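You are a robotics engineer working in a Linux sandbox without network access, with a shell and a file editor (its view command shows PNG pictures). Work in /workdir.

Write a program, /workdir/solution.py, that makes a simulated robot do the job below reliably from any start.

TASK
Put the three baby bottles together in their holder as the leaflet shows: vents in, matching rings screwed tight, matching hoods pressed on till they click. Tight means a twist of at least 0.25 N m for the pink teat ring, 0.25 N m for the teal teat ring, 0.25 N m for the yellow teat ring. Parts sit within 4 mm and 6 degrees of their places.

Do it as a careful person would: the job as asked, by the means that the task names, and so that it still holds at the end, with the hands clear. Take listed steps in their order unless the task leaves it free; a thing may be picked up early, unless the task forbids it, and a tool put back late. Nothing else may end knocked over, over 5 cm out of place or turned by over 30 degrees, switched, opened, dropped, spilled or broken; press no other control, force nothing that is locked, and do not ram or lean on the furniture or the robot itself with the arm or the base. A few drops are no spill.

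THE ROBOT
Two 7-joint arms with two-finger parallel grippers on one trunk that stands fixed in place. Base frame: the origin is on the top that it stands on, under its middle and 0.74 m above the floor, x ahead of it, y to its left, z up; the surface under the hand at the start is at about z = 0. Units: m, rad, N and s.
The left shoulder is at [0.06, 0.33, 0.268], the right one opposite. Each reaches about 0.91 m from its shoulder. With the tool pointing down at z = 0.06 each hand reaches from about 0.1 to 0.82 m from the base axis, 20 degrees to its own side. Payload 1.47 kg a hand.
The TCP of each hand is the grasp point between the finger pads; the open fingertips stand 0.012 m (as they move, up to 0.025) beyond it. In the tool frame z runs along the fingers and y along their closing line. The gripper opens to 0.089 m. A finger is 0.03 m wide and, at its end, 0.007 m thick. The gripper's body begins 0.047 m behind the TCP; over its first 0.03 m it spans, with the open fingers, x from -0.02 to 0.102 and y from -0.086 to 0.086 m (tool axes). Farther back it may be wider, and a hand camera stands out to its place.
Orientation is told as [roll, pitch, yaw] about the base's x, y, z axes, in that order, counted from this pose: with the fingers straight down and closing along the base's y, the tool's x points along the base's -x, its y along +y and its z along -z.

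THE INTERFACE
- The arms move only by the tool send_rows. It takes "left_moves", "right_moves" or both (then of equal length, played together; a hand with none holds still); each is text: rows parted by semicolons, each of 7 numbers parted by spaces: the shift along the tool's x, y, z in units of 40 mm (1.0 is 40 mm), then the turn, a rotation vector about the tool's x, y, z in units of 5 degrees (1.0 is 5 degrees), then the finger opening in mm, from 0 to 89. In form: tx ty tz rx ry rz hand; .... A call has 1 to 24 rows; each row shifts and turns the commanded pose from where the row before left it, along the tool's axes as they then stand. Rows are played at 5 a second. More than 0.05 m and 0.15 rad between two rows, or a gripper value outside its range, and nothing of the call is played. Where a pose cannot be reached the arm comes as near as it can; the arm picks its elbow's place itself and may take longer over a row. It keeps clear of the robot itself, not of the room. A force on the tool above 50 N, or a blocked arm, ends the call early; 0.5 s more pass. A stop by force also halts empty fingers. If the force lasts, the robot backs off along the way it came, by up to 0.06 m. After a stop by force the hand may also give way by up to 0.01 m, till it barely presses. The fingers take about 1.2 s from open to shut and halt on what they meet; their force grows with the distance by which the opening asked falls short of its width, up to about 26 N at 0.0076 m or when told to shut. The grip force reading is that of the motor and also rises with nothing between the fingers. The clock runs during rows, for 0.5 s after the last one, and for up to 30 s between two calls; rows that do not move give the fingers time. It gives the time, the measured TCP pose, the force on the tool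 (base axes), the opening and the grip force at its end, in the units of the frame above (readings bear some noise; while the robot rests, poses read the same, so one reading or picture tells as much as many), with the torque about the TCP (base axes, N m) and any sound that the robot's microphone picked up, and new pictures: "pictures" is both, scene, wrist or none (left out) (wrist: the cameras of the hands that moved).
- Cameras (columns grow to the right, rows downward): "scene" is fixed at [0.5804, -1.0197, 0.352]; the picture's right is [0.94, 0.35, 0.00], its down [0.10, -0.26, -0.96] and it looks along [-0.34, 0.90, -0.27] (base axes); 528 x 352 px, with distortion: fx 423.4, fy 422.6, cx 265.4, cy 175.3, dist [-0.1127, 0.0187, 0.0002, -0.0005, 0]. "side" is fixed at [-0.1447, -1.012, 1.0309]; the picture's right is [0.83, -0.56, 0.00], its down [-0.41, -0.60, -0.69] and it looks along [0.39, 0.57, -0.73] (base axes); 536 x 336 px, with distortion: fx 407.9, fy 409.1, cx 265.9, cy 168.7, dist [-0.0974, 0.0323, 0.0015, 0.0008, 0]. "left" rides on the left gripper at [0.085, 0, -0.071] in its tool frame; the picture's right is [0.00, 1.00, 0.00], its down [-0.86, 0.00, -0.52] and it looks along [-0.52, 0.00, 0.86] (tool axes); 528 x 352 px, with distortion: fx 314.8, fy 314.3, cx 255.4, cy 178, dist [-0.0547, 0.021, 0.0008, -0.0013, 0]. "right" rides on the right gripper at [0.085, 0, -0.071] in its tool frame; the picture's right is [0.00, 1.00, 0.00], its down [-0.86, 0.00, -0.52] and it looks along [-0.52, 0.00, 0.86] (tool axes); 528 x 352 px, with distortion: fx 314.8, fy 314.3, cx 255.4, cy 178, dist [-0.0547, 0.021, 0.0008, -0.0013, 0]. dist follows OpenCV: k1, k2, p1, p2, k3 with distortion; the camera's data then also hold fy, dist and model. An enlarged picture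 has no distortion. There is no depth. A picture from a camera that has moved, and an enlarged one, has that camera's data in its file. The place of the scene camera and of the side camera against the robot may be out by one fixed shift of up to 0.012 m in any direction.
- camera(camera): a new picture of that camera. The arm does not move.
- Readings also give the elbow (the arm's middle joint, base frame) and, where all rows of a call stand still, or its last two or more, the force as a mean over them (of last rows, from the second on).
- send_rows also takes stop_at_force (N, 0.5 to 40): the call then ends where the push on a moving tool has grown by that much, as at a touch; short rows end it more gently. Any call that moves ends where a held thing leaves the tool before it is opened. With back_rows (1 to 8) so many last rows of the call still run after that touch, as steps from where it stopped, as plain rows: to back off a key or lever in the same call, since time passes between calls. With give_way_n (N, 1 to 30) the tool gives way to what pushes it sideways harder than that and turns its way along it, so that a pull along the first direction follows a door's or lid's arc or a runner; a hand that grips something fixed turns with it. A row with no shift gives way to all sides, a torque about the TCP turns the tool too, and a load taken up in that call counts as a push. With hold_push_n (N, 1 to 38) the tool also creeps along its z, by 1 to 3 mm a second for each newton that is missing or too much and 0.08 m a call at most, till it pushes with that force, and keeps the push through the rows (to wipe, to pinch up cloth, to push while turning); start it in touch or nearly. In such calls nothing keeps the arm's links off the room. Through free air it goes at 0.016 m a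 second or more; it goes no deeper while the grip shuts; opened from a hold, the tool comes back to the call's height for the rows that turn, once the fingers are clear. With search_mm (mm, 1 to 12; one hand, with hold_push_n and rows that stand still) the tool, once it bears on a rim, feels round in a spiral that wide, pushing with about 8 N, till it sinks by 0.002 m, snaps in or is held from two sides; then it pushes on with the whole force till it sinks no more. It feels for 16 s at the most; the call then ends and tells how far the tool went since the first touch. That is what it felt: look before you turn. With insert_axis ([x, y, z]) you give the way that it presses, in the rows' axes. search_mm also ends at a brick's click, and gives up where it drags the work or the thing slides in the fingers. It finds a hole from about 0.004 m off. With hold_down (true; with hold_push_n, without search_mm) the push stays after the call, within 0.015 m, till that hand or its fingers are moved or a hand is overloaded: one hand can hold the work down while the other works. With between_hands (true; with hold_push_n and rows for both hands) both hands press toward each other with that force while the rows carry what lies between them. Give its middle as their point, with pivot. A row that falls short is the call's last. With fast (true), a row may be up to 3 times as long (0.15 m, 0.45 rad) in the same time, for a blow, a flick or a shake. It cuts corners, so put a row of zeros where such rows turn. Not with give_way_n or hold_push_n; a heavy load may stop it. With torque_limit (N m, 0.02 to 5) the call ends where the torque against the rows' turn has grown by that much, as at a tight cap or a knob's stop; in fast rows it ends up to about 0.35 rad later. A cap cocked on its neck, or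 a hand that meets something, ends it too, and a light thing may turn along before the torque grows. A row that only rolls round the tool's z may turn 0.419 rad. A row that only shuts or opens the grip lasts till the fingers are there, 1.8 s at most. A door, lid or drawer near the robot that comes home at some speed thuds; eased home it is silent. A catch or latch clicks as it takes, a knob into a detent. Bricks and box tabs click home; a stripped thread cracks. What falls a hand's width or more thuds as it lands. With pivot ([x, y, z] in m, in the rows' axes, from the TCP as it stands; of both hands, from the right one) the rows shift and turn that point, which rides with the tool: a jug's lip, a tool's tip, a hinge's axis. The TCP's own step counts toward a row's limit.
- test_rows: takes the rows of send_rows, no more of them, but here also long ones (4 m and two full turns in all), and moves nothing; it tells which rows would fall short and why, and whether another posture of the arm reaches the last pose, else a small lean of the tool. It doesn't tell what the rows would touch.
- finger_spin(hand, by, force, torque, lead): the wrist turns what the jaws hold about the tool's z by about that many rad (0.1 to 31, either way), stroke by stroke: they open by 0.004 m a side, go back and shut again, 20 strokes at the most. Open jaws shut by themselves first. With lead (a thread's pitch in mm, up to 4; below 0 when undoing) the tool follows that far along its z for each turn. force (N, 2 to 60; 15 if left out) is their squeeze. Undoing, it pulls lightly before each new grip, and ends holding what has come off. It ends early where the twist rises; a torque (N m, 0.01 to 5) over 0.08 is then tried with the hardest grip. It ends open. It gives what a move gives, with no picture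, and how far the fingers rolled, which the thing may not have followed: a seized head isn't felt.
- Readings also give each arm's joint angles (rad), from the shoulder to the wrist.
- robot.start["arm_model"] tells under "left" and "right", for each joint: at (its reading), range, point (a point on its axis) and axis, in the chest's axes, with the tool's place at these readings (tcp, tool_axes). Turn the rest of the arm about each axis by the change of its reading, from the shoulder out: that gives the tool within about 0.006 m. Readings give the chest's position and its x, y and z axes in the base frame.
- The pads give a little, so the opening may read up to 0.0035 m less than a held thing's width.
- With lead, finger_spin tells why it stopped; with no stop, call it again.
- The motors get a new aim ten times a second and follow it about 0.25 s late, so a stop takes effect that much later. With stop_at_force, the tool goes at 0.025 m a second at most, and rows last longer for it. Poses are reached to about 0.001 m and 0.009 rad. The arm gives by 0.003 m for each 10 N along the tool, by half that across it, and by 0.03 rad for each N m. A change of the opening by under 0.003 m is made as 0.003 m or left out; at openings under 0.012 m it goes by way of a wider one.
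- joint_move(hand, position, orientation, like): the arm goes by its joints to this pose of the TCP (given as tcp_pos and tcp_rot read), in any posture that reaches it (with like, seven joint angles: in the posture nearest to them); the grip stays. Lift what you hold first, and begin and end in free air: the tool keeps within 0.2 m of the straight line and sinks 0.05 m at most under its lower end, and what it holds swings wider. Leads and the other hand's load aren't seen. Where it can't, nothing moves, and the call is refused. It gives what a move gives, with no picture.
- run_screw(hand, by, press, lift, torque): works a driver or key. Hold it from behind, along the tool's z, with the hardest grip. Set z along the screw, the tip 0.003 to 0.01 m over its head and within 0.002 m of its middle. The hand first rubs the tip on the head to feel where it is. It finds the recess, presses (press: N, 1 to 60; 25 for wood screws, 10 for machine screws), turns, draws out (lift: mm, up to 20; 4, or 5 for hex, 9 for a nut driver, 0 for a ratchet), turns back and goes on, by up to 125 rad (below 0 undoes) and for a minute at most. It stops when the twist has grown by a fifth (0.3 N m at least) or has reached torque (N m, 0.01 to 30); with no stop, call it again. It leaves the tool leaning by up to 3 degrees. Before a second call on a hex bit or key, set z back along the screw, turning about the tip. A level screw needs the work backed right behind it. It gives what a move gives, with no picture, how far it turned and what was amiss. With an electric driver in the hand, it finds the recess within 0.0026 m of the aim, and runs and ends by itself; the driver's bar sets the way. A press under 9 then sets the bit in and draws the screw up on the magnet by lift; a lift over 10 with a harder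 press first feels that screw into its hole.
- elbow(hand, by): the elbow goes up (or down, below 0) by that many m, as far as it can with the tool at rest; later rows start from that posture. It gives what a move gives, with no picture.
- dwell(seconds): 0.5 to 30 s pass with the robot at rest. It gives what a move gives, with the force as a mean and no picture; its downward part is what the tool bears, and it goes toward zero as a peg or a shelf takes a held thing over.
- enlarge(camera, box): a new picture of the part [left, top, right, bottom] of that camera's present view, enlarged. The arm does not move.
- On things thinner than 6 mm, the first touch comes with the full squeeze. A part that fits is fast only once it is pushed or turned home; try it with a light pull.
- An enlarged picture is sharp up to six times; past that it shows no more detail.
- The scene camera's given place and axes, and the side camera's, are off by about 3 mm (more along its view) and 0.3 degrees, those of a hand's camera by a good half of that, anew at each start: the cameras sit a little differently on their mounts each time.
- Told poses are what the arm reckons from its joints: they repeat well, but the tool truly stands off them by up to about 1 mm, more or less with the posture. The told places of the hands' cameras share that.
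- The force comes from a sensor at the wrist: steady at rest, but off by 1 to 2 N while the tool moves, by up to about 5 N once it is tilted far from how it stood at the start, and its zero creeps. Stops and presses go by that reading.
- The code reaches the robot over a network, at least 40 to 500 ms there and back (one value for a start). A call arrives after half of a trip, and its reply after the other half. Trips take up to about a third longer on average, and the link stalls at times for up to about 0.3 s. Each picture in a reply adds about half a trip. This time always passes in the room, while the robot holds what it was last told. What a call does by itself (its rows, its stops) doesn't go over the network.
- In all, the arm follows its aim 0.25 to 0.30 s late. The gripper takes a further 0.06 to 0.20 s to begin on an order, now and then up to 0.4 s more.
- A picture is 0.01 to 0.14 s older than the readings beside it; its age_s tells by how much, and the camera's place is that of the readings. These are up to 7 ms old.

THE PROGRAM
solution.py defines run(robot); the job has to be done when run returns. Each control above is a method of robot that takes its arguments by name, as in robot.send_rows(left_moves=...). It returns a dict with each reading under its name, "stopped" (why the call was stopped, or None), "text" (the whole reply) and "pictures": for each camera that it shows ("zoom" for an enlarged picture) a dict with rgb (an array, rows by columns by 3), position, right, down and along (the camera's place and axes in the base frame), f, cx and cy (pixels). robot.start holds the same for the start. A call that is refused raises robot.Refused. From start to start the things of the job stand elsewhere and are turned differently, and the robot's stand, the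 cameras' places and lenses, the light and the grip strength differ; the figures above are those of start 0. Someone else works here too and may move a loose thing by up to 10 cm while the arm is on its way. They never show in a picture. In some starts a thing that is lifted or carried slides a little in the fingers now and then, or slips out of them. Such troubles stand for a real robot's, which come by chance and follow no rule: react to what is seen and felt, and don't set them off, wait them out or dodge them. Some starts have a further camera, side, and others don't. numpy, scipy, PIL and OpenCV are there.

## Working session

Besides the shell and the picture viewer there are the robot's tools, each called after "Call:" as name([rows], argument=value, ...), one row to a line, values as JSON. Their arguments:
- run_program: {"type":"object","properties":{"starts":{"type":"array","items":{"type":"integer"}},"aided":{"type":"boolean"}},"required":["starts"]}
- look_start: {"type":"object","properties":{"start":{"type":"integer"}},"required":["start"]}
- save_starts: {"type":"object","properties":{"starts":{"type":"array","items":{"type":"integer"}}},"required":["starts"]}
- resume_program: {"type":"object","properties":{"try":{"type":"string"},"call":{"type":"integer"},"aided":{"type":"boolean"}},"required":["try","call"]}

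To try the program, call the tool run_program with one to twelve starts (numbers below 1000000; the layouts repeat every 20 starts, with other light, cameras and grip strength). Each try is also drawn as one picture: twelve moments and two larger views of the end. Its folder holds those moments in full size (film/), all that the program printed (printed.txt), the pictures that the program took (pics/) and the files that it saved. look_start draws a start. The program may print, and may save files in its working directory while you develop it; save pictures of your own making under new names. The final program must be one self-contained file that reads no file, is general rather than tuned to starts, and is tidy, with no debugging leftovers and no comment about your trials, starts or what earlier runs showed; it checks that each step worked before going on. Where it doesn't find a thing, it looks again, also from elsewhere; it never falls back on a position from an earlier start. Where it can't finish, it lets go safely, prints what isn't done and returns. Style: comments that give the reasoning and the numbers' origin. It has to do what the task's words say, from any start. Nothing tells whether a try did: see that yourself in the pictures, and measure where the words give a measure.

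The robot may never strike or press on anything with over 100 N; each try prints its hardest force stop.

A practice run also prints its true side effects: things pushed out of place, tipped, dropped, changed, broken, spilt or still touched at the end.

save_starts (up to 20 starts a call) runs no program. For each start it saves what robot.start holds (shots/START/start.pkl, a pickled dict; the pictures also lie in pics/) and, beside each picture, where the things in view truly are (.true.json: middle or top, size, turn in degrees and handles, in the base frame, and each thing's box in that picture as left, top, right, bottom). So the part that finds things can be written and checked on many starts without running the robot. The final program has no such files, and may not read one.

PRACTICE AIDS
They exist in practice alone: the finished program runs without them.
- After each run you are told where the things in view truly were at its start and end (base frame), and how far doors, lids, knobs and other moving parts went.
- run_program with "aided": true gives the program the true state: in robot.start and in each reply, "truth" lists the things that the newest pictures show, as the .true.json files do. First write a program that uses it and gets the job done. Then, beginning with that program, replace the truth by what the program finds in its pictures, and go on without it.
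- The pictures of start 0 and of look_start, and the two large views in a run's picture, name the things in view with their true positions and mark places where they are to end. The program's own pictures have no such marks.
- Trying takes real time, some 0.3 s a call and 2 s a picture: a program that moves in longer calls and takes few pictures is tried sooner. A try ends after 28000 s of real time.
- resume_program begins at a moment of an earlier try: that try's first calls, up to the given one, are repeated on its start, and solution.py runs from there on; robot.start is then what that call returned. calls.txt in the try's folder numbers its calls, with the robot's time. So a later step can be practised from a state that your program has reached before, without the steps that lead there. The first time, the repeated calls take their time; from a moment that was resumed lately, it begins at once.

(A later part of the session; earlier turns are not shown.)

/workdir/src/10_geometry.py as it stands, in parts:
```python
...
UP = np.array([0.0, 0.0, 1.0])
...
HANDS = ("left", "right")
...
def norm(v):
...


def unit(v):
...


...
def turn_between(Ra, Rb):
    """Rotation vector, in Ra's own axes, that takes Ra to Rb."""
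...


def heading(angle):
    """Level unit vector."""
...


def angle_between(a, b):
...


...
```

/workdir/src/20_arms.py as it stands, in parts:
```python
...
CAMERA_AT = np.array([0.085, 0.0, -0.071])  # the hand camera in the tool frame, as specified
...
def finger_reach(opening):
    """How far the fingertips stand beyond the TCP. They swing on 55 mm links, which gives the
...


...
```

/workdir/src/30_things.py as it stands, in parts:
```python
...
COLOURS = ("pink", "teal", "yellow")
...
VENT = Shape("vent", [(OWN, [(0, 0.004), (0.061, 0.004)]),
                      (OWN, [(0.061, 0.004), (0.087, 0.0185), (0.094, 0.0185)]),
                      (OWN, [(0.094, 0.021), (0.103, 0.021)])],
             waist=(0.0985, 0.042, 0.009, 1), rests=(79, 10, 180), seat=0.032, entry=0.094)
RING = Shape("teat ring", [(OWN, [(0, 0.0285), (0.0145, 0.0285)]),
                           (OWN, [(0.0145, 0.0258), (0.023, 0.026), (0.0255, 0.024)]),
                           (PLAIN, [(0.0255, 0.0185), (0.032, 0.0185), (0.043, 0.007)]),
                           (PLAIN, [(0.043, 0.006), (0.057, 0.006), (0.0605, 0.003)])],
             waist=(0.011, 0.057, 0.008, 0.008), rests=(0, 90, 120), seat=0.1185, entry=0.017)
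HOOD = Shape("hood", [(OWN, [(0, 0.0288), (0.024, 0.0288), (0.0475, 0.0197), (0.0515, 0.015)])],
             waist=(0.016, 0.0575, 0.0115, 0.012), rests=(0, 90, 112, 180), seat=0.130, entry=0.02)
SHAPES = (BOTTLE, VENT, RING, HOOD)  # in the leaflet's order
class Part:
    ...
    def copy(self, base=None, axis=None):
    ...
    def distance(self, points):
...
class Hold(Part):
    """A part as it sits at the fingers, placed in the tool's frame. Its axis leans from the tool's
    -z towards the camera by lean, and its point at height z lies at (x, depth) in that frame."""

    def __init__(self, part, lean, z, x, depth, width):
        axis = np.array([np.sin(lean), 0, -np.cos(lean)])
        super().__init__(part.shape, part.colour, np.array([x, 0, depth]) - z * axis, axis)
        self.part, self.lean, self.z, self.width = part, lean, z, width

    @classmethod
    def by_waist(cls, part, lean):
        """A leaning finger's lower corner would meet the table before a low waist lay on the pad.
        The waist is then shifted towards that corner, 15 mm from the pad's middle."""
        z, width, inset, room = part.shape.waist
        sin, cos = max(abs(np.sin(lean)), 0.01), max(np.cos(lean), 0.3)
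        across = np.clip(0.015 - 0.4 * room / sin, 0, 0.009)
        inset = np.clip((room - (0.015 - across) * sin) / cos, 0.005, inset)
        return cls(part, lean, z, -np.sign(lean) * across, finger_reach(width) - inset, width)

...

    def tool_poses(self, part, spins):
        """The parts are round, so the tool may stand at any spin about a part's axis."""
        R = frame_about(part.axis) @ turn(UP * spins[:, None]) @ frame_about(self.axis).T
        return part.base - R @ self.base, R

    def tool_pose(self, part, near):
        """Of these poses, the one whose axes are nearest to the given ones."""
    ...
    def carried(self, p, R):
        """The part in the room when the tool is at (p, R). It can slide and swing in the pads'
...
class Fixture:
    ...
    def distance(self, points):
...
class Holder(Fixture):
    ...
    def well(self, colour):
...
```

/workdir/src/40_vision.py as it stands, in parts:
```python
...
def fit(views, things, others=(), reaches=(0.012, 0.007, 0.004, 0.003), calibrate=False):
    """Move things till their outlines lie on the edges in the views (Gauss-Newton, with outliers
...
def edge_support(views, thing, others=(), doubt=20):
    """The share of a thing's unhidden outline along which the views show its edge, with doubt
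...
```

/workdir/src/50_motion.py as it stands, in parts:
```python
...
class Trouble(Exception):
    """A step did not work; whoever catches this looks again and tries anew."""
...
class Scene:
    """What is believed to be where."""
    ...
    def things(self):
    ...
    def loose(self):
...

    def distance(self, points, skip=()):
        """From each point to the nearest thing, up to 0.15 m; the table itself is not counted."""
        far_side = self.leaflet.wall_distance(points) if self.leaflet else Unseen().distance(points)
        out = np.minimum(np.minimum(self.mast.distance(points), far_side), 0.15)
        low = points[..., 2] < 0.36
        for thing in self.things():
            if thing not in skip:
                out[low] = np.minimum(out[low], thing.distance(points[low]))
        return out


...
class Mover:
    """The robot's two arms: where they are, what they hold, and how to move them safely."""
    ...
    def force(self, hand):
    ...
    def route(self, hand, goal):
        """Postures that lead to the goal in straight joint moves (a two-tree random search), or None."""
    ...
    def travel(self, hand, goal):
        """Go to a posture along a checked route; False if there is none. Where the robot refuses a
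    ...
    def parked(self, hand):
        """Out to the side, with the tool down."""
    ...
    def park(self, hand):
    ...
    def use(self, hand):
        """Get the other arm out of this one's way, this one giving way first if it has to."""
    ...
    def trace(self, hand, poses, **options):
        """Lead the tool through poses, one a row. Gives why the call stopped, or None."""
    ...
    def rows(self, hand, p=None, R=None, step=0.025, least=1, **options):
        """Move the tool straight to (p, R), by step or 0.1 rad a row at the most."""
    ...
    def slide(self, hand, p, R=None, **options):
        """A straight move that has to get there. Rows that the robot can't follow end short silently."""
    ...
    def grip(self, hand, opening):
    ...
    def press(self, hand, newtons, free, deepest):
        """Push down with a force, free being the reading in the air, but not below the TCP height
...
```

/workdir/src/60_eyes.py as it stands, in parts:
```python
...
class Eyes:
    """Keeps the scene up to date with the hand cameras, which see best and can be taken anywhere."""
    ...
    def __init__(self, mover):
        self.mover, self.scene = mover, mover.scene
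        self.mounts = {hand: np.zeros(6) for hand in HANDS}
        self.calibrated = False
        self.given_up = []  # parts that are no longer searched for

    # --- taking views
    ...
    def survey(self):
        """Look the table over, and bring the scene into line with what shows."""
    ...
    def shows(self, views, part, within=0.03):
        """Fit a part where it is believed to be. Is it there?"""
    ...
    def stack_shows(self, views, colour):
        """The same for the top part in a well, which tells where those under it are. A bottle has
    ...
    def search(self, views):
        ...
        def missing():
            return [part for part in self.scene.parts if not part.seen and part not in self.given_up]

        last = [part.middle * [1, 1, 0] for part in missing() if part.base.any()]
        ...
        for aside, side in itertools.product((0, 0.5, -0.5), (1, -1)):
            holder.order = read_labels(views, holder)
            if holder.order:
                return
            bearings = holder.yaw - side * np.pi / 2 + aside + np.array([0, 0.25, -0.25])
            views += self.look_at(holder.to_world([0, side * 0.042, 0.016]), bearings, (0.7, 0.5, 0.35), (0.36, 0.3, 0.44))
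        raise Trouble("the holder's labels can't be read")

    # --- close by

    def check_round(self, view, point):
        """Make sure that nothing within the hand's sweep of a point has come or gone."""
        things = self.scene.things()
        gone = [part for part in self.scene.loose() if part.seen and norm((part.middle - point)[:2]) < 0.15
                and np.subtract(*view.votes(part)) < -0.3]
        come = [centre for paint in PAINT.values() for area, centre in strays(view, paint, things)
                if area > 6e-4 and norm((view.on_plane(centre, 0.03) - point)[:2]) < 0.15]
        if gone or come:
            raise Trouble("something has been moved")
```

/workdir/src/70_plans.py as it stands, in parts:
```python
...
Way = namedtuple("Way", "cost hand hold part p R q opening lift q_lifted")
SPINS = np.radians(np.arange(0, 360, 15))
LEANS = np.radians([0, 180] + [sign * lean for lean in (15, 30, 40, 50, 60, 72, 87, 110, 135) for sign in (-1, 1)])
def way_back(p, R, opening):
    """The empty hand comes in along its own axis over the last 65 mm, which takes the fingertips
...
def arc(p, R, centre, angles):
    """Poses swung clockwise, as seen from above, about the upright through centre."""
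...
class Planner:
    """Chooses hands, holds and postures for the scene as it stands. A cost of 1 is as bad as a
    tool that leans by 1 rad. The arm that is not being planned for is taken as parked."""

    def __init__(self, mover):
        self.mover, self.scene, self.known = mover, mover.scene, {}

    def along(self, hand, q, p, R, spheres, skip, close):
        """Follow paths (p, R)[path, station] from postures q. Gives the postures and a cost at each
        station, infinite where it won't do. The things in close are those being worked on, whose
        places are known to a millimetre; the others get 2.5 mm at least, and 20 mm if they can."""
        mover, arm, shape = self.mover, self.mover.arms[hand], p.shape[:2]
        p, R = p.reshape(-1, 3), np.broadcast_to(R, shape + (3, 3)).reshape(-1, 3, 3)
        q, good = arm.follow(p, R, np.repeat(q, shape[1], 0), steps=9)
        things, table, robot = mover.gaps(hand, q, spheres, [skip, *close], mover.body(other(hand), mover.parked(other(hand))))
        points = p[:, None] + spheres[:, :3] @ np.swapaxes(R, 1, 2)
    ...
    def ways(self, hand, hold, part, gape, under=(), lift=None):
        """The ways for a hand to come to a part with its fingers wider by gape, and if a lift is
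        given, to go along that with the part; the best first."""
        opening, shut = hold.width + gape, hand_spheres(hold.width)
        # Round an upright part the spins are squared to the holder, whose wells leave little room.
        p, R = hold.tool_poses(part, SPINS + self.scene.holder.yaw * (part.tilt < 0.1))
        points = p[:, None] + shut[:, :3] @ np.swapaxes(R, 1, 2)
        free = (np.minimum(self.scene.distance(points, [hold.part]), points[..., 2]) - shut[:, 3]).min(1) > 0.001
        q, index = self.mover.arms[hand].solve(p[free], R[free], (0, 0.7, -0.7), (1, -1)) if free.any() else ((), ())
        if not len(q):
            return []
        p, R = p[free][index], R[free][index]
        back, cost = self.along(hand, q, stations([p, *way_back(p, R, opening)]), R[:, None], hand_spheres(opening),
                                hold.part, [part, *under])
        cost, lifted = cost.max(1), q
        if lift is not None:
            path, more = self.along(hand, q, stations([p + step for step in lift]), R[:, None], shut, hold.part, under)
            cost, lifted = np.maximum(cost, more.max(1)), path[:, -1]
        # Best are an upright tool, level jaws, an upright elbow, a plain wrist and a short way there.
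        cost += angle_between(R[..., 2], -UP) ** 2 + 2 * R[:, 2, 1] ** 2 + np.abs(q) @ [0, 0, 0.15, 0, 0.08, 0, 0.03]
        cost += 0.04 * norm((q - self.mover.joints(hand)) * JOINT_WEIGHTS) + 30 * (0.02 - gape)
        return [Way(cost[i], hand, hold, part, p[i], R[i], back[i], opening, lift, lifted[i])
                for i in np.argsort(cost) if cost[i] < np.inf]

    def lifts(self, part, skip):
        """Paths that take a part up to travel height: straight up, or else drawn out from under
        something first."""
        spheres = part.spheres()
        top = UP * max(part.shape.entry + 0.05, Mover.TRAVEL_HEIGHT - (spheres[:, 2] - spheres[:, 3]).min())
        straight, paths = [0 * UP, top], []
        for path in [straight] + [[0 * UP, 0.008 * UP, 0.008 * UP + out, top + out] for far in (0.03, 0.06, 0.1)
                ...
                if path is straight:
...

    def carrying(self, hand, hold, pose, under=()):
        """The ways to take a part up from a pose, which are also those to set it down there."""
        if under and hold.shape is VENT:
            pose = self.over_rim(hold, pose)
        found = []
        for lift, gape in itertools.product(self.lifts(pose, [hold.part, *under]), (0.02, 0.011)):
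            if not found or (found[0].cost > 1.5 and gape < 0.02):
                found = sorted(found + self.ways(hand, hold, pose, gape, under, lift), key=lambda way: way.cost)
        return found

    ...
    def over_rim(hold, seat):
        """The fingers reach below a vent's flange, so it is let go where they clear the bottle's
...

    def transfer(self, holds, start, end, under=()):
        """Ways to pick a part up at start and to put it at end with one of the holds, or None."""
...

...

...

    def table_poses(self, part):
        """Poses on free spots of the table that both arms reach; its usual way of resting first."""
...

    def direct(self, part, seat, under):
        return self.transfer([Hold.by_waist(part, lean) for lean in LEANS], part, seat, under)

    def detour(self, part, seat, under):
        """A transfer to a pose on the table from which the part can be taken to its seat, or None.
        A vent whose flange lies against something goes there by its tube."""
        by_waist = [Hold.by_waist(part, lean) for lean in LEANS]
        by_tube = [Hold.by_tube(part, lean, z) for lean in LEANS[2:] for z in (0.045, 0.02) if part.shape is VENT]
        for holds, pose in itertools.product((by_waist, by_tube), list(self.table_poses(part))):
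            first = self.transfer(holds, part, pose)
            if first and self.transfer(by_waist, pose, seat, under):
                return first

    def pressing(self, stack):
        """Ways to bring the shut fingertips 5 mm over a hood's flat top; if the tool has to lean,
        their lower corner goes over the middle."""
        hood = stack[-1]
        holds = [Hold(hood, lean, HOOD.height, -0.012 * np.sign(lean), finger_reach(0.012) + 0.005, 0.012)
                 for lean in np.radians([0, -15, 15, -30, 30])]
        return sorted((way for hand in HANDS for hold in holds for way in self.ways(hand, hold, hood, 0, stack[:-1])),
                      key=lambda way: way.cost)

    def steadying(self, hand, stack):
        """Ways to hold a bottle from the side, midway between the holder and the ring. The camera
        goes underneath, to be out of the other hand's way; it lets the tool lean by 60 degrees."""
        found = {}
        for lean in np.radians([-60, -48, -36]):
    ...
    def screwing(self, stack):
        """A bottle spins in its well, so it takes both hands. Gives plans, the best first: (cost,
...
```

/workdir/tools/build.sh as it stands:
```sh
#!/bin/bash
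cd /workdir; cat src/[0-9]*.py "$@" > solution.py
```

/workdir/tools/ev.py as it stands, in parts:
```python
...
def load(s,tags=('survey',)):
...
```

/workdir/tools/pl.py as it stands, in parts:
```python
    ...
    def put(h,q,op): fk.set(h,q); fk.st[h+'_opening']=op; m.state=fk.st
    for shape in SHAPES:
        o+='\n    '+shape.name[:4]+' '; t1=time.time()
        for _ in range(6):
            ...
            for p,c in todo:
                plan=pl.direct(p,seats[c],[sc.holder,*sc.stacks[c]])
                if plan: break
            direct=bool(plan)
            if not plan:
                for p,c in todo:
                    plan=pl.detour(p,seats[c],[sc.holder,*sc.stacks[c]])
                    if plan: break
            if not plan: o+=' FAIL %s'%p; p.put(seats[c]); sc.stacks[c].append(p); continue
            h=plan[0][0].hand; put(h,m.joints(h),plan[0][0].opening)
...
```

```bash
cd /workdir; python3 - <<'E'
f='src/30_things.py'; s=open(f).read()
a=s.index("    @classmethod\n    def by_tube"); b=s.index("    def tool_poses")
s=s[:a]+s[b:]
open(f,'w').write(s)
f='src/70_plans.py'; s=open(f).read()
a=s.index("    def lifts(self"); b=s.index("    def carrying")
s=s[:a]+'''    def gaps_along(self, part, path, skip):
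        """A part's gaps to the other things as it is shifted along a path."""
        spheres, steps = part.spheres(), np.vstack([np.linspace(a, b, 30) for a, b in zip(path, path[1:])])
        return (self.scene.distance(spheres[:, :3] + steps[:, None], skip) - spheres[:, 3]).min(1)

    def lifts(self, part, skip):
        """Paths that take a part up to travel height: straight up, or else drawn out from under
        something first."""
        spheres = part.spheres()
        top = UP * max(part.shape.entry + 0.05, Mover.TRAVEL_HEIGHT - (spheres[:, 2] - spheres[:, 3]).min())
        straight, paths = [0 * UP, top], []
        for path in [straight] + [[0 * UP, 0.008 * UP, 0.008 * UP + out, top + out] for far in (0.03, 0.06, 0.1)
                                  for out in far * heading(SPINS[::2])]:
            gaps = self.gaps_along(part, path, skip)
            if gaps.min() > min(0.003, gaps[0] - 0.001):
                if path is straight:
                    break
                paths.append((norm(path[2]) - 4 * min(gaps[-30:].min(), 0.012), path))
        return [path for _, path in sorted(paths, key=lambda pair: pair[0])[:5]] or [straight]

'''+s[b:]
a=s.index("    def transfer(self"); b=s.index("    def table_poses")
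s=s[:a]+'''    def transfer(self, part, start, end, under=()):
        """Ways to pick a part up at start and to put it at end with the same hold, or None."""
        def options(hand, lean, pose, below):
            key = hand, lean, part, pose
            if key not in self.known:
                self.known[key] = self.carrying(hand, Hold.by_waist(part, lean), pose, below)
            return self.known[key]

        def least_cost(lean):
            return (abs(lean) - start.tilt) ** 2 + (abs(lean) - end.tilt) ** 2

        best, cost = None, 7.0
        for lean, hand in itertools.product(sorted(LEANS, key=least_cost), HANDS):
            # Between them the two ends always cost some 0.4 more than their leaning does.
            if least_cost(lean) + 0.4 < cost and self.known.get((hand, lean, part, end), True):
                picks = options(hand, lean, start, ())
                puts = picks and options(hand, lean, end, under)
                if puts and picks[0].cost + puts[0].cost < cost:
                    best, cost = (picks, puts), picks[0].cost + puts[0].cost
        return best

'''+s[b:]
a=s.index("    def direct(self"); b=s.index("    def pressing")
s=s[:a]+'''    def detour(self, part, seat, under):
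        """A transfer to a pose on the table from which the part can be taken to its seat, or None."""
        for pose in self.table_poses(part):
            first = self.transfer(part, part, pose)
            if first and self.transfer(part, pose, seat, under):
                return first

    def pushing(self, part, seat, under):
        """Ways to slide a part that lies against something out along its length, with the shut
        fingertips behind one end (or on a vent's cone), 12 mm above its axis."""
        ends = (1, 0.045 if part.shape is VENT else -0.024), (-1, part.shape.height + 0.024)
        for far, (sense, z) in itertools.product((0.05, 0.08, 0.11), ends if abs(part.axis[2]) < 0.6 else ()):
            shift = sense * far * unit(part.axis * [1, 1, 0])
            if (self.gaps_along(part, [0 * UP, shift], [part]).min() > -0.008
                    and self.transfer(part, part.copy(part.base + shift), seat, under)):
                stroke = shift * (1 + 0.01 / far)  # the fingers start 10 mm short of it
                ways = [way for hand in HANDS for lean in np.radians([-110, -87, -72, 72, 87, 110])
                        for way in self.ways(hand, Hold(part, lean, z, 0, finger_reach(0.012) + 0.012, 0.012), part, 0,
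                                             lift=[0 * UP, stroke, shift + 0.01 * UP, shift + 0.12 * UP])]
                if ways:
                    return sorted(ways, key=lambda way: way.cost)

'''+s[b:]
open(f,'w').write(s)
f='tools/pl.py'; s=open(f).read()
s=s.replace("pl.direct(p,seats[c]","pl.transfer(p,p,seats[c]")
s=s.replace("            if not plan: o+=' FAIL","""            if not plan:
                W=pl.pushing(p,seats[c],[sc.holder,*sc.stacks[c]])
                if W:
                    w=W[0]; o+=' | PUSH %s%d z%.3f c%.1f n%d %s up%.0f'%(w.hand[0].upper(),lean(w),w.hold.z,w.cost-.6,len(W),w.lift[-1][:2].round(2),np.degrees(angle_between(w.R[:,2],-UP))); p.base=p.base+w.lift[-1]*[1,1,0]; continue
            if not plan: o+=' FAIL""")
s=s.replace("    for shape in SHAPES:\n","    for shape in SHAPES[:int(os.environ.get('NS',4))]:\n")
open(f,'w').write(s)
E
tools/build.sh; export OMP_NUM_THREADS=1; NS=2 python3 tools/pl.py 3 10 15 19
```

```text
 3 
    bott  | p L0 0.1 0.2 | t L0 0.1 0.0 | y L0 0.0 0.0  t2
    vent  | p L-72 0.6 1.8 | t L-60 0.7 1.2 FAIL blue vent  t7 calls 34
10 
    bott  | p R0 0.3 0.2 | t R0 0.2 0.0 | y R-15 0.3 0.1  t4
    vent  | p L-30 1.1 0.5 | t L-72 1.7 1.7 | PUSH L72 z0.045 c1.9 n12 [0.05 0.  ] up30 | y L-50 0.6 0.9  t6 calls 42
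15 
    bott  | p L-15 0.6 0.3 | t L0 0.8 0.0 | y L0 0.0 0.0  t6
    vent  | p L-40 0.7 0.6 | t L-50 0.4 0.8 | PUSH L-110 z0.045 c1.5 n27 [-0.03 -0.04] up43 | y R-30 1.9 0.5  t5 calls 48
19 
    bott  | p L0 0.1 0.2 | t L-15 0.3 0.1 | y L0 0.0 0.0  t2
    vent  | p L40 0.6 0.6 | PUSH L87 z0.127 c0.4 n63 [0.02 0.04] up17 | t L60 0.3 1.2 | PUSH L-72 z0.045 c2.1 n25 [-0.05  0.  ] up44 | y L60 0.6 1.2  t11 calls 38
```

```bash
cd /workdir; python3 - <<'E'
f='src/30_things.py'; s=open(f).read()
s=s.replace('''    def tool_poses(self, part, spins):''','''    @classmethod
    def by_tube(cls, vent, lean):
        """A lying vent by its 8 mm tube, near the pads' lower corner, which has to clear the table."""
        across = 0.010 * np.clip(4 * (vent.tilt - abs(lean)), -1, 1)
        return cls(vent, lean, 0.045, np.sign(lean) * across, finger_reach(0.008) - 0.005, 0.008)

    def tool_poses(self, part, spins):''')
open(f,'w').write(s)
f='src/70_plans.py'; s=open(f).read()
s=s.replace("def transfer(self, part, start, end, under=()):","def transfer(self, part, start, end, under=(), hold=Hold.by_waist):")
s=s.replace("key = hand, lean, part, pose\n","key = hand, hold, lean, part, pose\n")
s=s.replace("self.carrying(hand, Hold.by_waist(part, lean), pose, below)","self.carrying(hand, hold(part, lean), pose, below)")
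s=s.replace("self.known.get((hand, lean, part, end), True)","self.known.get((hand, hold, lean, part, end), True)")
s=s.replace("def detour(self, part, seat, under):","def detour(self, part, seat, under, hold=Hold.by_waist):")
s=s.replace("first = self.transfer(part, part, pose)","first = self.transfer(part, part, pose, hold=hold)")
open(f,'w').write(s)
f='tools/pl.py'; s=open(f).read()
s=s.replace("            if not plan: o+=' FAIL","""            if not plan: plan=pl.detour(p,seats[c],[sc.holder,*sc.stacks[c]],Hold.by_tube); o+=' TUBE'
            if not plan: o+=' FAIL""")
open(f,'w').write(s)
E
tools/build.sh; export OMP_NUM_THREADS=1; NS=2 python3 tools/pl.py 3; cat tools/x_tight.py tools/x_hood.py | head -150
```

```text
 3 
    bott  | p L0 0.1 0.2 | t L0 0.1 0.0 | y L0 0.0 0.0  t2
    vent  | p L-72 0.6 1.8 | t L-60 0.7 1.2 TUBE | DETOUR y R-110 0.7 0.6 | y R-72 0.4 1.7  t11 calls 50
def run(robot):
    robot.start['arm_model']=MODEL0
    sc=Scene(); m=Mover(robot,sc); m.asked['left']=0; m.asked['right']=.068
    pr,Rr=m.pose('right'); pr=pr-UP*.003
    done=False
    for stroke in range(6):
        m.grip('right',.068); m.rows('right',pr,Rr@turn(UP*-.75),turn_step=.4); m.grip('right',0)
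        out=[]
        for n in range(1,16):
            m.rows('right',pr,Rr@turn(UP*(-.75+.1*n)))
            d=m.state; out.append('%.2f/%.2f'%(d['right_torque'][2],d['left_torque'][2]))
            if d.get('sound') or d['stopped']: out.append(str(d.get('sound'))+str(d['stopped']))
            if abs(d['right_torque'][2])>.45: done=True;break
        print(stroke,' '.join(out),d['right_wrist_force'],d['left_wrist_force'])
        if done: break
    print([k for k in m.state])
    d=robot.camera(camera='right'); print([(t['name'],t['centre'],t['yaw'],t['foot_top_z']) for t in d['truth'] if 'teal' in t['name']])
def run(robot):
    robot.start['arm_model']=MODEL0
    sc=Scene(); sc.holder=Holder((.313,-.167),np.radians(-88)); sc.stand=Stand((.457,.115),np.radians(-88)); sc.leaflet=Leaflet((.666,-.167),np.radians(-90))
    m=Mover(robot,sc); m.asked['left']=0; m.asked['right']=0
    def sh(h,tag=''):
        d=m.state; print(tag,d['t'],d[h+'_tcp_pos'],'F',d[h+'_wrist_force'],'op',d[h+'_opening'],(d['stopped'] or '')[:100],[(k,v) for k,v in d.items() if not k.startswith(('left','right','chest')) and k not in('t','text','stopped','pictures','truth')])
    def tr():
        d=robot.camera(camera='right'); print([(t['name'],t['centre'],t['tilt'],t['foot_top_z']) for t in d['truth'] if 'teal bottle h' in t['name']])
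    m.asked={'left':.068,'right':.068}; pass
    R=TOOL_DOWN; hood=np.array([.169,-.407,.024])
    rad=unit((hood-[.06,-.33,0])*[1,1,0]); z=-UP*np.cos(.55)-rad*np.sin(.55); R=axes_from_xz(unit(rad-z*(z@rad)),z)
    Q,_=m.arms['right'].solve(np.array([hood+UP*.15]),R[None]); m.travel('right',Q[0]); m.grip('right',.075)
    m.slide('right',hood,R); m.grip('right',0); sh('right','held'); m.slide('right',hood+UP*.22)
    tr()
    top=np.array([.3132,-.166,.235]); m.slide('right',top,turn(UP*1.2)@R); tr()
    m.rows('right',top-UP*.10,stop_at_force=3); sh('right','touch'); tr()
    for n in range(10):
        m.rows('right',m.aim['right'][0]-UP*.0015); sh('right',n)
    tr()
    m.grip('right',.075); m.slide('right',m.pose('right')[0]+UP*.1); m.slide('right',R=turn(UP*3.4)@TOOL_DOWN); tr(); m.grip('right',0.012)
    m.rows('right',top-UP*.08,stop_at_force=4); sh('right','touch')
    for n in range(9):
        m.rows('right',m.aim['right'][0]-UP*.0013); sh('right',n)
    m.slide('right',m.pose('right')[0]+UP*.08); tr()
```

```bash
cd /workdir; python3 - <<'E'
f='src/70_plans.py'; s=open(f).read()
s=s.replace('''    tool that leans by 1 rad. The arm that is not being planned for is taken as parked."""

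    def __init__(self, mover):
        self.mover, self.scene, self.known = mover, mover.scene, {}
''','''    tool that leans by 1 rad. The arm that is not being planned for is taken as parked.
    whim: a random cost of up to this much for each hold, so that a failed plan is not repeated."""

    def __init__(self, mover, whim=0.0):
        self.mover, self.scene, self.whim, self.known = mover, mover.scene, whim, {}
''')
s=s.replace('''        return [Way(cost[i], hand''','''        cost += self.whim * self.mover.random.uniform()
        return [Way(cost[i], hand''')
s=s.replace('''        if under and hold.shape is VENT:
            pose = self.over_rim(hold, pose)
        found = []
''','''        if under and hold.shape is VENT:
            pose = self.over_rim(hold, pose)
            if pose.base[2] > VENT.seat + 0.025:  # that would be dropping it
                return []
        found = []
''')
s=s.replace('''        def least_cost(lean):
            return (abs(lean) - start.tilt) ** 2 + (abs(lean) - end.tilt) ** 2
''','''        def blind(lean):  # a vent whose flange faces the camera hides its tube
            return 0.8 * (part.shape is VENT and 0.4 < lean < 1.2)

        def least_cost(lean):
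            return (abs(lean) - start.tilt) ** 2 + (abs(lean) - end.tilt) ** 2 + blind(lean)
''')
s=s.replace('''                if puts and picks[0].cost + puts[0].cost < cost:
                    best, cost = (picks, puts), picks[0].cost + puts[0].cost
''','''                if puts and picks[0].cost + puts[0].cost + blind(lean) < cost:
                    best, cost = picks, picks[0].cost + puts[0].cost + blind(lean)
''')
s=s.replace('"""Ways to pick a part up at start and to put it at end with the same hold, or None."""','"""Ways to pick a part up at start with a hold that also lets it be put at end, or None."""')
a=s.index("    def detour(self"); b=s.index("    def pushing")
s=s[:a]+'''    def direct(self, part, seat, under):
        return self.transfer(part, part, seat, under)

    def detour(self, part, seat, under, hold=Hold.by_waist):
        """Ways to pick a part up and lay it on the table so that it can be taken to its seat."""
        for pose in self.table_poses(part):
            picks = self.transfer(part, part, pose, hold=hold)
            if picks and self.transfer(part, pose, seat, under):
                return picks

    def detour_by_tube(self, part, seat, under):
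        return part.shape is VENT and self.detour(part, seat, under, Hold.by_tube)

    def laying(self, hand, hold, seat=None, under=()):
        """Ways to lay a held part on the table; if possible so that it can be taken to its seat."""
        first = None
        for pose in self.table_poses(hold.part):
            puts = self.carrying(hand, hold, pose)
            if puts and (seat is None or self.transfer(hold.part, pose, seat, under)):
                return puts
            first = first or puts
        return first

'''+s[b:]
open(f,'w').write(s)

f='src/50_motion.py'; s=open(f).read()
s=s.replace('''    def distance(self, points, skip=()):''','''    def under(self, colour):
        return [self.holder, *self.stacks[colour]]

    def distance(self, points, skip=()):''')
open(f,'w').write(s)

f='src/60_eyes.py'; s=open(f).read()
s=s.replace("        self.given_up = []  # parts that are no longer searched for\n","")
s=s.replace('''            return [part for part in self.scene.parts if not part.seen and part not in self.given_up]
''','''            held = [hold.part for hold in self.mover.load.values() if hold]
            return [part for part in self.scene.parts if not part.seen and part not in held]
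''')
s=s.replace('''    # --- close by

''','''    # --- close by

    def close_view(self, hand, point):
        p, R = self.mover.pose(hand)
        return self.view(hand, depth=norm(point - p - R @ CAMERA_AT) + 0.02)

    def check_holder(self, view):
        scene, holder = self.scene, self.scene.holder
        fitted, others = Holder(holder.base, holder.yaw), [thing for thing in scene.things() if thing is not holder]
        fit([view], [fitted], others, reaches=(0.007, 0.004, 0.003))
        if edge_support([view], fitted, others) < 0.4 or norm(fitted.base - holder.base) > 0.008:
            raise Trouble("the holder is not where it was")
        holder.base, holder.yaw = fitted.base, fitted.yaw

''')
open(f,'w').write(s)
E
cat > src/80_job.py <<'E'
# ----------------------------------------------------------------------------- the job


class Replan(Trouble):
    """A close look has shown the part, but not quite where the plan had it."""


class Job:
    """Works through the leaflet's steps: bottles into their wells, vents, teat rings, hoods.
    Each step is chosen from the scene as it is then believed to be, so that after any trouble
    it is enough to back out and look."""

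    PATIENCE = 8  # troubles in a row at one well before it is left as it is
    TIGHT = 0.31  # N m: the 0.25 asked, 0.04 that the thread takes to run, and the sensor's noise
    PITCH = 0.004 / (2 * np.pi)  # m that a ring sinks for each rad

    def __init__(self, robot):
        self.scene = Scene()
        self.mover = Mover(robot, self.scene)
        self.eyes = Eyes(self.mover)
        self.exits = []  # for each hand that is in among the things: (hand, opening, corners of its way out)
        self.troubles = Counter()  # by well
        self.well = None  # the one being worked on

    # --- what to do next

    def stage(self, colour):
        """How many of the leaflet's steps are done in a well."""
        stack = self.scene.stacks[colour]
        return len(stack) - bool(stack and stack[-1].shape in (RING, HOOD) and not stack[-1].fast)

    def due(self):
        wells = [colour for colour in COLOURS if self.stage(colour) < len(SHAPES) and self.troubles[colour] < self.PATIENCE]
        return [colour for colour in wells if self.stage(colour) == min(map(self.stage, wells))]

    def fits(self, part, colour):
        return part.colour in (colour, "blue") and SHAPES.index(part.shape) == len(self.scene.stacks[colour])

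    def work(self):
        look, checked = True, False
        for _ in range(150):  # some 35 steps are needed
            try:
                self.withdraw()
                if look:
                    self.eyes.survey()
                    self.adopt()
                    look, checked = False, True
                if self.due():
                    checked = False
                    self.step()
                elif checked:
                    return
                else:
                    look = True
            except Trouble as trouble:
                print(f"Trouble: {trouble}.")
                look = look or not isinstance(trouble, Replan)
                self.troubles.update([self.well] if self.well else COLOURS)
                self.well = None
                if min(self.troubles[colour] for colour in COLOURS) > self.PATIENCE:
                    return

    def adopt(self):
        """A loose part that is seen in its seat, within the task's 4 mm and 6 degrees, is fitted."""
        for part, colour in itertools.product(self.scene.loose(), COLOURS):
            seat = self.scene.seat(part, colour)
            if part.seen and self.fits(part, colour) and norm(part.middle - seat.middle) < 0.004 and part.tilt < np.radians(6):
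                part.put(seat)
                self.scene.stacks[colour].append(part)

    def step(self):
        scene, wells = self.scene, self.due()
        planner = Planner(self.mover, whim=0.5 * max(max(self.troubles[colour] for colour in wells) - 1, 0))
        for hand in HANDS:
            if self.mover.load[hand]:
                return self.deliver(planner, hand, wells)
        for self.well in wells:
            stack = scene.stacks[self.well]
            if len(stack) > self.stage(self.well):
                (self.screw if stack[-1].shape is RING else self.click)(planner, stack)
                stack[-1].fast, self.troubles[self.well] = True, 0
                return
        tasks = [(part, colour) for part in scene.loose() for colour in wells if part.seen and self.fits(part, colour)]
        for plan, act in ((planner.direct, self.pick), (planner.detour, self.pick), (planner.pushing, self.push),
                          (planner.detour_by_tube, self.pick)):
            for part, self.well in tasks:
                ways = plan(part, scene.seat(part, self.well), scene.under(self.well))
                if ways:
                    return act(ways)
        raise Trouble(f"the {tasks[-1][0]} can't be reached" if tasks else f"a part for the {self.well} bottle is missing")

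    def deliver(self, planner, hand, wells):
        """Take a held part to its seat; or to the table, if this hold won't do or keeps failing."""
        scene, hold, seat, under = self.scene, self.mover.load[hand], None, ()
        for self.well in (colour for colour in wells if self.fits(hold.part, colour)):
            seat, under = scene.seat(hold.part, self.well), scene.under(self.well)
            ways = self.troubles[self.well] % 4 != 3 and planner.carrying(hand, hold, seat, under)
            if ways:
                return self.put(ways, self.well)
        self.put(planner.laying(hand, hold, seat, under))
        self.troubles.update([self.well])

    def finish(self):
        """Lay down what is held, take the arms away, and tell what is left."""
        mover = self.mover
        for hand in 2 * HANDS:
            try:
                self.withdraw()
                if mover.load[hand]:
                    self.put(Planner(mover).laying(hand, mover.load[hand]))
                mover.park(hand)
            except Trouble as trouble:
                print(f"Trouble: {trouble}.")
        steps = ("bottle in its well", "vent in", "teat ring screwed tight", "hood clicked on")
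        left = [f"{colour}: {', '.join(steps[self.stage(colour):])}" for colour in COLOURS if self.stage(colour) < len(steps)]
        print("Not done: " + "; ".join(left) + "." if left else "All three bottles are put together.")

    # --- getting in and out

    def reach(self, ways, loaded=False):
        """Travel to the start of the first of these ways to which there is a route."""
        for way in (ways or [])[:6]:
            self.mover.use(way.hand)
            if not loaded:
                self.mover.grip(way.hand, way.opening)
            if self.mover.travel(way.hand, way.q_lifted if loaded else way.q[-1]):
                return way
        raise Trouble("there is no clear way")

    def approach(self, way, colour=None):
        """From its hover, bring an empty hand to a loose part, or to the stack in a well. It looks
        twice on the way, since things may have been moved. Gives the tool's pose there."""
        mover, hand, part, p, R = self.mover, way.hand, way.hold.part, way.p, way.R
        near, hover = way_back(p, R, way.opening) - p
        self.exits.append((hand, way.opening, [p + near, p + hover]))
        for offset in (hover, near):
            mover.slide(hand, p + offset, R)
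            self.look(hand, part.middle, colour, None if colour else part)
            p, R = self.corrected(way, part)
        mover.slide(hand, p - 0.06 * R[:, 2], R)
        self.exits[-1] = hand, way.opening, way_back(p, R, way.opening)
        mover.slide(hand, p, stop_at_force=5)
        return p, R

    def look(self, hand, point, colour=None, part=None):
        """Take a close look at a well or at a loose part, and at what stands round it."""
        view = self.eyes.close_view(hand, point)
        if part and not self.eyes.shows([view], part):
            raise Trouble(f"the {part} is not where it was")
        if colour and not self.scene.stacks[colour]:
            self.eyes.check_holder(view)
        elif colour and not self.eyes.stack_shows([view], colour):
            raise Trouble(f"the {self.scene.stacks[colour][-1]} is not in its place")
        if self.troubles[self.well] < 3:  # what has outlasted several surveys is a trick of the light
            self.eyes.check_round(view, point)

    @staticmethod
    def corrected(way, part):
        """The tool's pose for a part as it is now known, if the plan's clearances still hold there."""
        p, R = way.hold.tool_pose(part, way.R)
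        if norm(p - way.p) > 0.007 or norm(turn_between(R, way.R)) > 0.1:
            raise Replan(f"the {part} is a little off")
        return p, R

    def withdraw(self):
        """Take the hands out of tight places as they came, the last one in first."""
        mover = self.mover
        self.check_loads()
        while self.exits:
            hand, opening, corners = self.exits.pop()
            if opening and abs(mover.asked[hand] - opening) > 0.001:
                mover.grip(hand, opening)
            for corner in corners:
                for _ in range(2):  # a part that slips out stops the move
                    if corner[2] < mover.pose(hand)[0][2] - 0.002 or not mover.rows(hand, corner):
                        break
        self.check_loads()

    def check_loads(self):
        """The fingers shut further once a part has slipped out."""
        for hand, hold in self.mover.load.items():
            if hold and self.mover.opening(hand) < 0.6 * hold.width:
                hold.part.base, self.mover.load[hand] = self.mover.pose(hand)[0], None
                raise Trouble(f"the {hold.part} has slipped out")

    # --- taking and putting

    def close_on(self, hand, hold):
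        self.mover.grip(hand, 0)
        if abs(self.mover.opening(hand) - hold.width + 0.001) > 0.004:  # the pads give up to 3.5 mm
            raise Trouble(f"the fingers have missed the {hold.part}")

    def pick(self, ways):
        way = self.reach(ways)
        p = self.approach(way)[0]
        self.close_on(way.hand, way.hold)
        self.mover.load[way.hand], way.hold.part.seen = way.hold, False
        self.exits[-1] = way.hand, None, [p + step for step in way.lift[1:]]
        self.withdraw()

    def push(self, ways):
        way = self.reach(ways)
        p, part = self.approach(way)[0], way.hold.part
        self.mover.rows(way.hand, p + way.lift[1], stop_at_force=4)
        shift = (self.mover.pose(way.hand)[0] - p) * [1, 1, 0]
        self.exits[-1] = way.hand, None, [p + shift + step - way.lift[1] for step in way.lift[2:]]
        part.base = part.base + shift - 0.01 * unit(shift)
        self.withdraw()
        self.eyes.survey()
        self.troubles.update([self.well])

    def put(self, ways, colour=None):
        """Set the held part into a well, or on the table. It may have slid in the fingers, so it is
        measured with its place in one picture from above, and again just before they meet."""
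        scene, mover = self.scene, self.mover
        way = self.reach(ways, loaded=True)
        hand, hold, part, p, R = way.hand, way.hold, way.hold.part, way.p, way.R
        hanging = colour and part.shape is VENT
        self.exits.append((hand, None, [p + step for step in way.lift[1:]]))
        above = UP * (0.012 + (part.shape.entry if colour else 0.01))
        for offset in (way.lift[-1], above):
            mover.slide(hand, p + offset, R)
            self.check_loads()
            self.look(hand, way.part.middle, colour)
            seat = scene.seat(part, colour) if colour else way.part
            goal = Planner.over_rim(hold, seat) if hanging else seat
            p, R = self.corrected(way, goal)
        mover.slide(hand, p + above, R)
        free = mover.force(hand)[2]
        mover.rows(hand, p - UP * (0 if hanging else 0.004), stop_at_force=3)
        if hanging:
            self.eyes.close_view(hand, seat.middle)  # a tube that has met the rim swings aside
        elif colour:
            self.work_in(hand, free, p[2], ring=part.shape is RING)
        self.check_loads()
        now = hold.carried(*mover.pose(hand))
        if now.base[2] > goal.base[2] + 0.004 or norm(now.base - goal.base) > 0.012:
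            raise Trouble(f"the {part} does not go down")
        mover.press(hand, 0.5, free, deepest=np.inf)
        self.exits[-1] = hand, way.opening, way_back(*mover.pose(hand), way.opening)
        mover.load[hand] = None
        part.put(seat)
        if colour:
            scene.stacks[colour].append(part)
        self.withdraw()
        self.look(hand, seat.middle, colour, None if colour else part)
        if colour:
            self.troubles[colour] = 0

    def work_in(self, hand, free, height, ring):
        """A part that is a millimetre or two off catches on the rim. A light push slides it in, well
        short of the 20 N at which it would slide in the fingers; failing that, it feels round."""
        mover = self.mover
        if ring or mover.pose(hand)[0][2] > height + 0.002:
            mover.press(hand, 11, free, deepest=height - 0.004)
        if mover.pose(hand)[0][2] > height + 0.0035:
            mover.rows(hand, hold_push_n=10, search_mm=4, insert_axis=(-UP @ mover.aim[hand][1]).tolist())

    # --- fastening

    def screw(self, planner, stack):
        """One hand holds the bottle while the other turns the ring, stroke by stroke."""
        mover, ring = self.mover, stack[-1]
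        way, stroke, steady = self.take_places(planner.screwing(stack))
        self.approach(steady, ring.colour)
        self.close_on(steady.hand, steady.hold)
        hand, (p, R) = way.hand, self.approach(way, ring.colour)
        turned, start = 0.0, ring.base[2]
        while turned < 8 * np.pi:  # the thread has 1.4 turns, and up to one more may pass before it takes
            free, zero = mover.force(hand)[2], self.twist(hand, ring)
            self.close_on(hand, way.hold)
            mover.press(hand, 5, free, deepest=p[2] - 0.008)
            angle = self.turn_ring(hand, ring, stroke, zero)
            twist, turned = self.twist(hand, ring) - zero, turned + angle
            ring.base[2] = max(start - self.PITCH * turned, RING_HOME)
            if twist >= self.TIGHT:
                ring.base[2] = RING_HOME
                return self.withdraw()
            mover.grip(hand, way.opening)
            self.swing(hand, ring, -np.arange(1, 9) / 8 * angle, sink=False)
            p = way.hold.tool_pose(ring, R)[0]
            mover.slide(hand, p, R)
        raise Trouble(f"the {ring} does not tighten")

    def take_places(self, plans):
        """The turning hand goes to its hover first: the other arm's shoulder would be in its way."""
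        mover = self.mover
        for _, way, stroke, steady in plans[:8]:
            mover.use(way.hand)
            mover.grip(way.hand, way.opening)
            mover.grip(steady.hand, steady.opening)
            if mover.travel(way.hand, way.q[-1]) and mover.travel(steady.hand, steady.q[-1]):
                return way, stroke, steady
        raise Trouble("there is no room to screw the ring on")

    def twist(self, hand, ring):
        """The torque on the tool about a ring's axis, against screwing it on."""
        lever = self.mover.pose(hand)[0] - ring.base
        return self.mover.state[hand + "_torque"][2] + np.cross(lever, self.mover.force(hand))[2]

    def swing(self, hand, ring, angles, sink=True, **options):
        """Swing the tool clockwise about a ring, sinking with the thread. Gives how far it went."""
        mover = self.mover
        before = mover.pose(hand)[1]
        p, R = arc(*mover.aim[hand], ring.base, angles)
        stopped = mover.trace(hand, list(zip(p - UP * sink * self.PITCH * np.array(angles)[:, None], R)), **options)
        return -(before @ turn_between(before, mover.pose(hand)[1]))[2], stopped

    def turn_ring(self, hand, ring, stroke, zero):
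        """One stroke. The twist grows by 0.08 N m for each 0.1 rad once the ring is down, and a stop
        takes that long, so the last of it is done in small steps."""
        turned = 0.0
        while turned < stroke - 0.04 and self.twist(hand, ring) - zero < self.TIGHT:
            if self.twist(hand, ring) - zero < 0.1:
                count = int(np.ceil((stroke - turned) / 0.1))
                angle, stopped = self.swing(hand, ring, np.arange(1, count + 1) / count * (stroke - turned), torque_limit=0.08)
            else:
                angle, stopped = self.swing(hand, ring, [0.04])
            if angle < 0.01:
                break
            turned += angle
        return turned

    def click(self, planner, stack):
        """Press a hood down with the shut fingertips, a few newtons at a time, till it is heard."""
        mover, hood = self.mover, stack[-1]
        way = self.reach(planner.pressing(stack))
        hand, p = way.hand, self.approach(way, hood.colour)[0]
        free, mover.heard = mover.force(hand)[2], ""
        if not mover.rows(hand, p - 0.012 * UP, stop_at_force=3):
            raise Trouble(f"the {hood} is not to be felt")
        for newtons in range(12, 39, 4):  # push fits take up to 30 N
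            mover.press(hand, newtons, free, deepest=p[2] - 0.012)
            if "snap" in mover.heard or "click" in mover.heard:
                return self.withdraw()
        raise Trouble(f"the {hood} does not click")


RING_HOME = 0.1135  # the height of a tight ring's foot


def run(robot):
    job = Job(robot)
    job.work()
    job.finish()
E
python3 - <<'E'
f='/workdir/src/80_job.py'; s=open(f).read()
s=s.replace("""            self.swing(hand, ring, -np.arange(1, 9) / 8 * angle, sink=False)
""","""            self.swing(hand, ring, -angle, sink=False)
""")
s=s.replace("def swing(self, hand, ring, angles, sink=True, **options):","def swing(self, hand, ring, angle, sink=True, **options):")
s=s.replace("""        before = mover.pose(hand)[1]
        p, R = arc(*mover.aim[hand], ring.base, angles)
        stopped = mover.trace(hand, list(zip(p - UP * sink * self.PITCH * np.array(angles)[:, None], R)), **options)
        return -(before @ turn_between(before, mover.pose(hand)[1]))[2], stopped
""","""        before, angles = mover.pose(hand)[1], np.linspace(0, angle, int(abs(angle) / (0.1 if sink else 0.14)) + 2)[1:]
        p, R = arc(*mover.aim[hand], ring.base, angles)
        mover.trace(hand, list(zip(p - UP * sink * self.PITCH * angles[:, None], R)), **options)
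        return -(before @ turn_between(before, mover.pose(hand)[1]))[2]
""")
s=s.replace("""                count = int(np.ceil((stroke - turned) / 0.1))
                angle, stopped = self.swing(hand, ring, np.arange(1, count + 1) / count * (stroke - turned), torque_limit=0.08)
""","""                angle = self.swing(hand, ring, stroke - turned, torque_limit=0.08)
""")
s=s.replace("angle, stopped = self.swing(hand, ring, [0.04])","angle = self.swing(hand, ring, 0.04)")
open(f,'w').write(s)
E
cat tools/x_dbg.py | head -40; cat runs/017*/printed.txt | head -20; ls runs/022_start0; python3 -c "
import json,glob
print(json.load(open(glob.glob('/workdir/shots/0/pics/*side*.true.json')[0])))" | cut -c1-1500
```

```text
np.set_printoptions(precision=3,suppress=True,linewidth=200)
_call=Mover.call
def _dbg(self,name,**a):
    t=self.state['t']; q0=self.joints(a['hand']) if name=='joint_move' else None
    r=_call(self,name,**a)
    if name=='joint_move':
        q=self.joints(a['hand']); e=np.abs(q-a['like']).max()
        if e>.12: print('JM',a['hand'],'from',q0,'like',np.array(a['like']),'got',q,'dt %.1f'%(r['t']-t),r['text'][-200:] if e>.5 else '')
    return r
Mover.call=_dbg
0 0.03/-0.07 0.03/-0.06 0.02/-0.06 0.03/-0.07 0.03/-0.06 0.02/-0.05 0.05/-0.06 0.03/-0.05 0.03/-0.04 0.03/-0.04 0.03/-0.02 0.05/-0.06 0.04/-0.04 0.04/-0.05 0.06/-0.08 [-2.2, -2.8, -0.4] [0.9, 2.5, 2.2]
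1 0.02/-0.06 0.04/-0.05 0.04/-0.06 0.02/-0.04 0.03/-0.04 0.03/-0.02 0.03/-0.05 0.04/-0.06 0.02/-0.04 0.03/-0.07 0.04/-0.05 0.05/-0.05 0.04/-0.09 0.03/-0.08 0.05/-0.03 [-1.1, -3.8, -0.3] [-0.1, 2.2, 0.7]
2 0.04/-0.06 0.04/-0.06 0.03/-0.06 0.02/-0.04 0.03/-0.04 0.03/-0.05 0.10/-0.12 0.18/-0.18 0.26/-0.26 0.33/-0.33 0.33/-0.31 0.79/-0.79 [-2.6, -2.1, 0.5] [1.9, 2.3, 0.6]
['stopped', 'text', 't', 'left_tcp_pos', 'left_tcp_rot', 'left_wrist_force', 'left_torque', 'left_opening', 'left_grasp_force', 'left_joint angles', 'left_elbow', 'right_tcp_pos', 'right_tcp_rot', 'right_wrist_force', 'right_torque', 'right_opening', 'right_grasp_force', 'right_joint angles', 'right_elbow', "right joints allow a turn about the tool's z of", 'chest position', 'chest axes', 'truth', 'pictures']
[('teal bottle', [0.313, -0.166, 0.067], 33.0, [0.008, 0.126]), ('teal teat ring', [0.313, -0.166, 0.144], -12.0, [0.113, 0.174]), ('teal bottle hood', [0.169, -0.407, 0.026], -88.0, [0.0, 0.051])]
calls.txt
film
film.png
pics
printed.txt
probe.pkl
solution.py
{'time_s': 0.0, 'things': [{'name': 'bottle holder', 'centre': [0.313, -0.167, 0.016], 'size': [0.256, 0.084, 0.032], 'yaw': -88.0, 'tilt': 0, 'foot_top_z': [0.0, 0.032], 'box': [208, 140, 267, 199]}, {'name': 'pink bottle', 'centre': [0.358, 0.124, 0.059], 'size': [0.056, 0.056, 0.118], 'yaw': 72.0, 'tilt': 0, 'foot_top_z': [0.0, 0.118], 'box': [197, 93, 214, 125]}, {'name': 'vent tube', 'centre': [0.555, 0.246, 0.013], 'size': [0.042, 0.042, 0.103], 'yaw': -32.0, 'tilt': 79, 'foot_top_z': [-0.017, 0.043], 'box': [228, 81, 239, 94]}, {'name': 'teal bottle', 'centre': [0.243, 0.066, 0.059], 'size': [0.056, 0.056, 0.118], 'yaw': 41.0, 'tilt': 0, 'foot_top_z': [0.0, 0.118], 'box': [178, 112, 194, 131]}, {'name': 'vent tube', 'centre': [0.43, -0.093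, 0.013], 'size': [0.042, 0.042, 0.103], 'yaw': 143.0, 'tilt': 79, 'foot_top_z': [-0.017, 0.043], 'box': [247, 128, 259, 155]}, {'name': 'yellow bottle', 'centre': [0.165, -0.072, 0.059], 'size': [0.056, 0.056, 0.118], 'yaw': 65.0, 'tilt': 0, 'foot_top_z': [0.0, 0.118]}, {'name': 'vent tube', 'centre': [0.517, -0.163, 0.013], 'size': [0.042, 0.042, 0.103], 'yaw': -169.0, 'tilt': 79, 'foot_top_z': [-0.017, 0.043], 'box': [269, 131, 294, 154]}, {'name': 'pink teat ring', 'centre': [0.076, -0.432, 0.031], 'size': [0.057, 0.057, 0.061], 'yaw': -81.0, 'tilt': 0, 'foot_top_z': [0.0, 0.061], 'box': [204, 248, 224, 269]}, {'name': 'pink bottle hood', 'centre': [0.411, -0.531, 0.026], 'size': [0.058, 0.058, 0.051], 'yaw': 150.0, 'tilt': 0, 'fo
```

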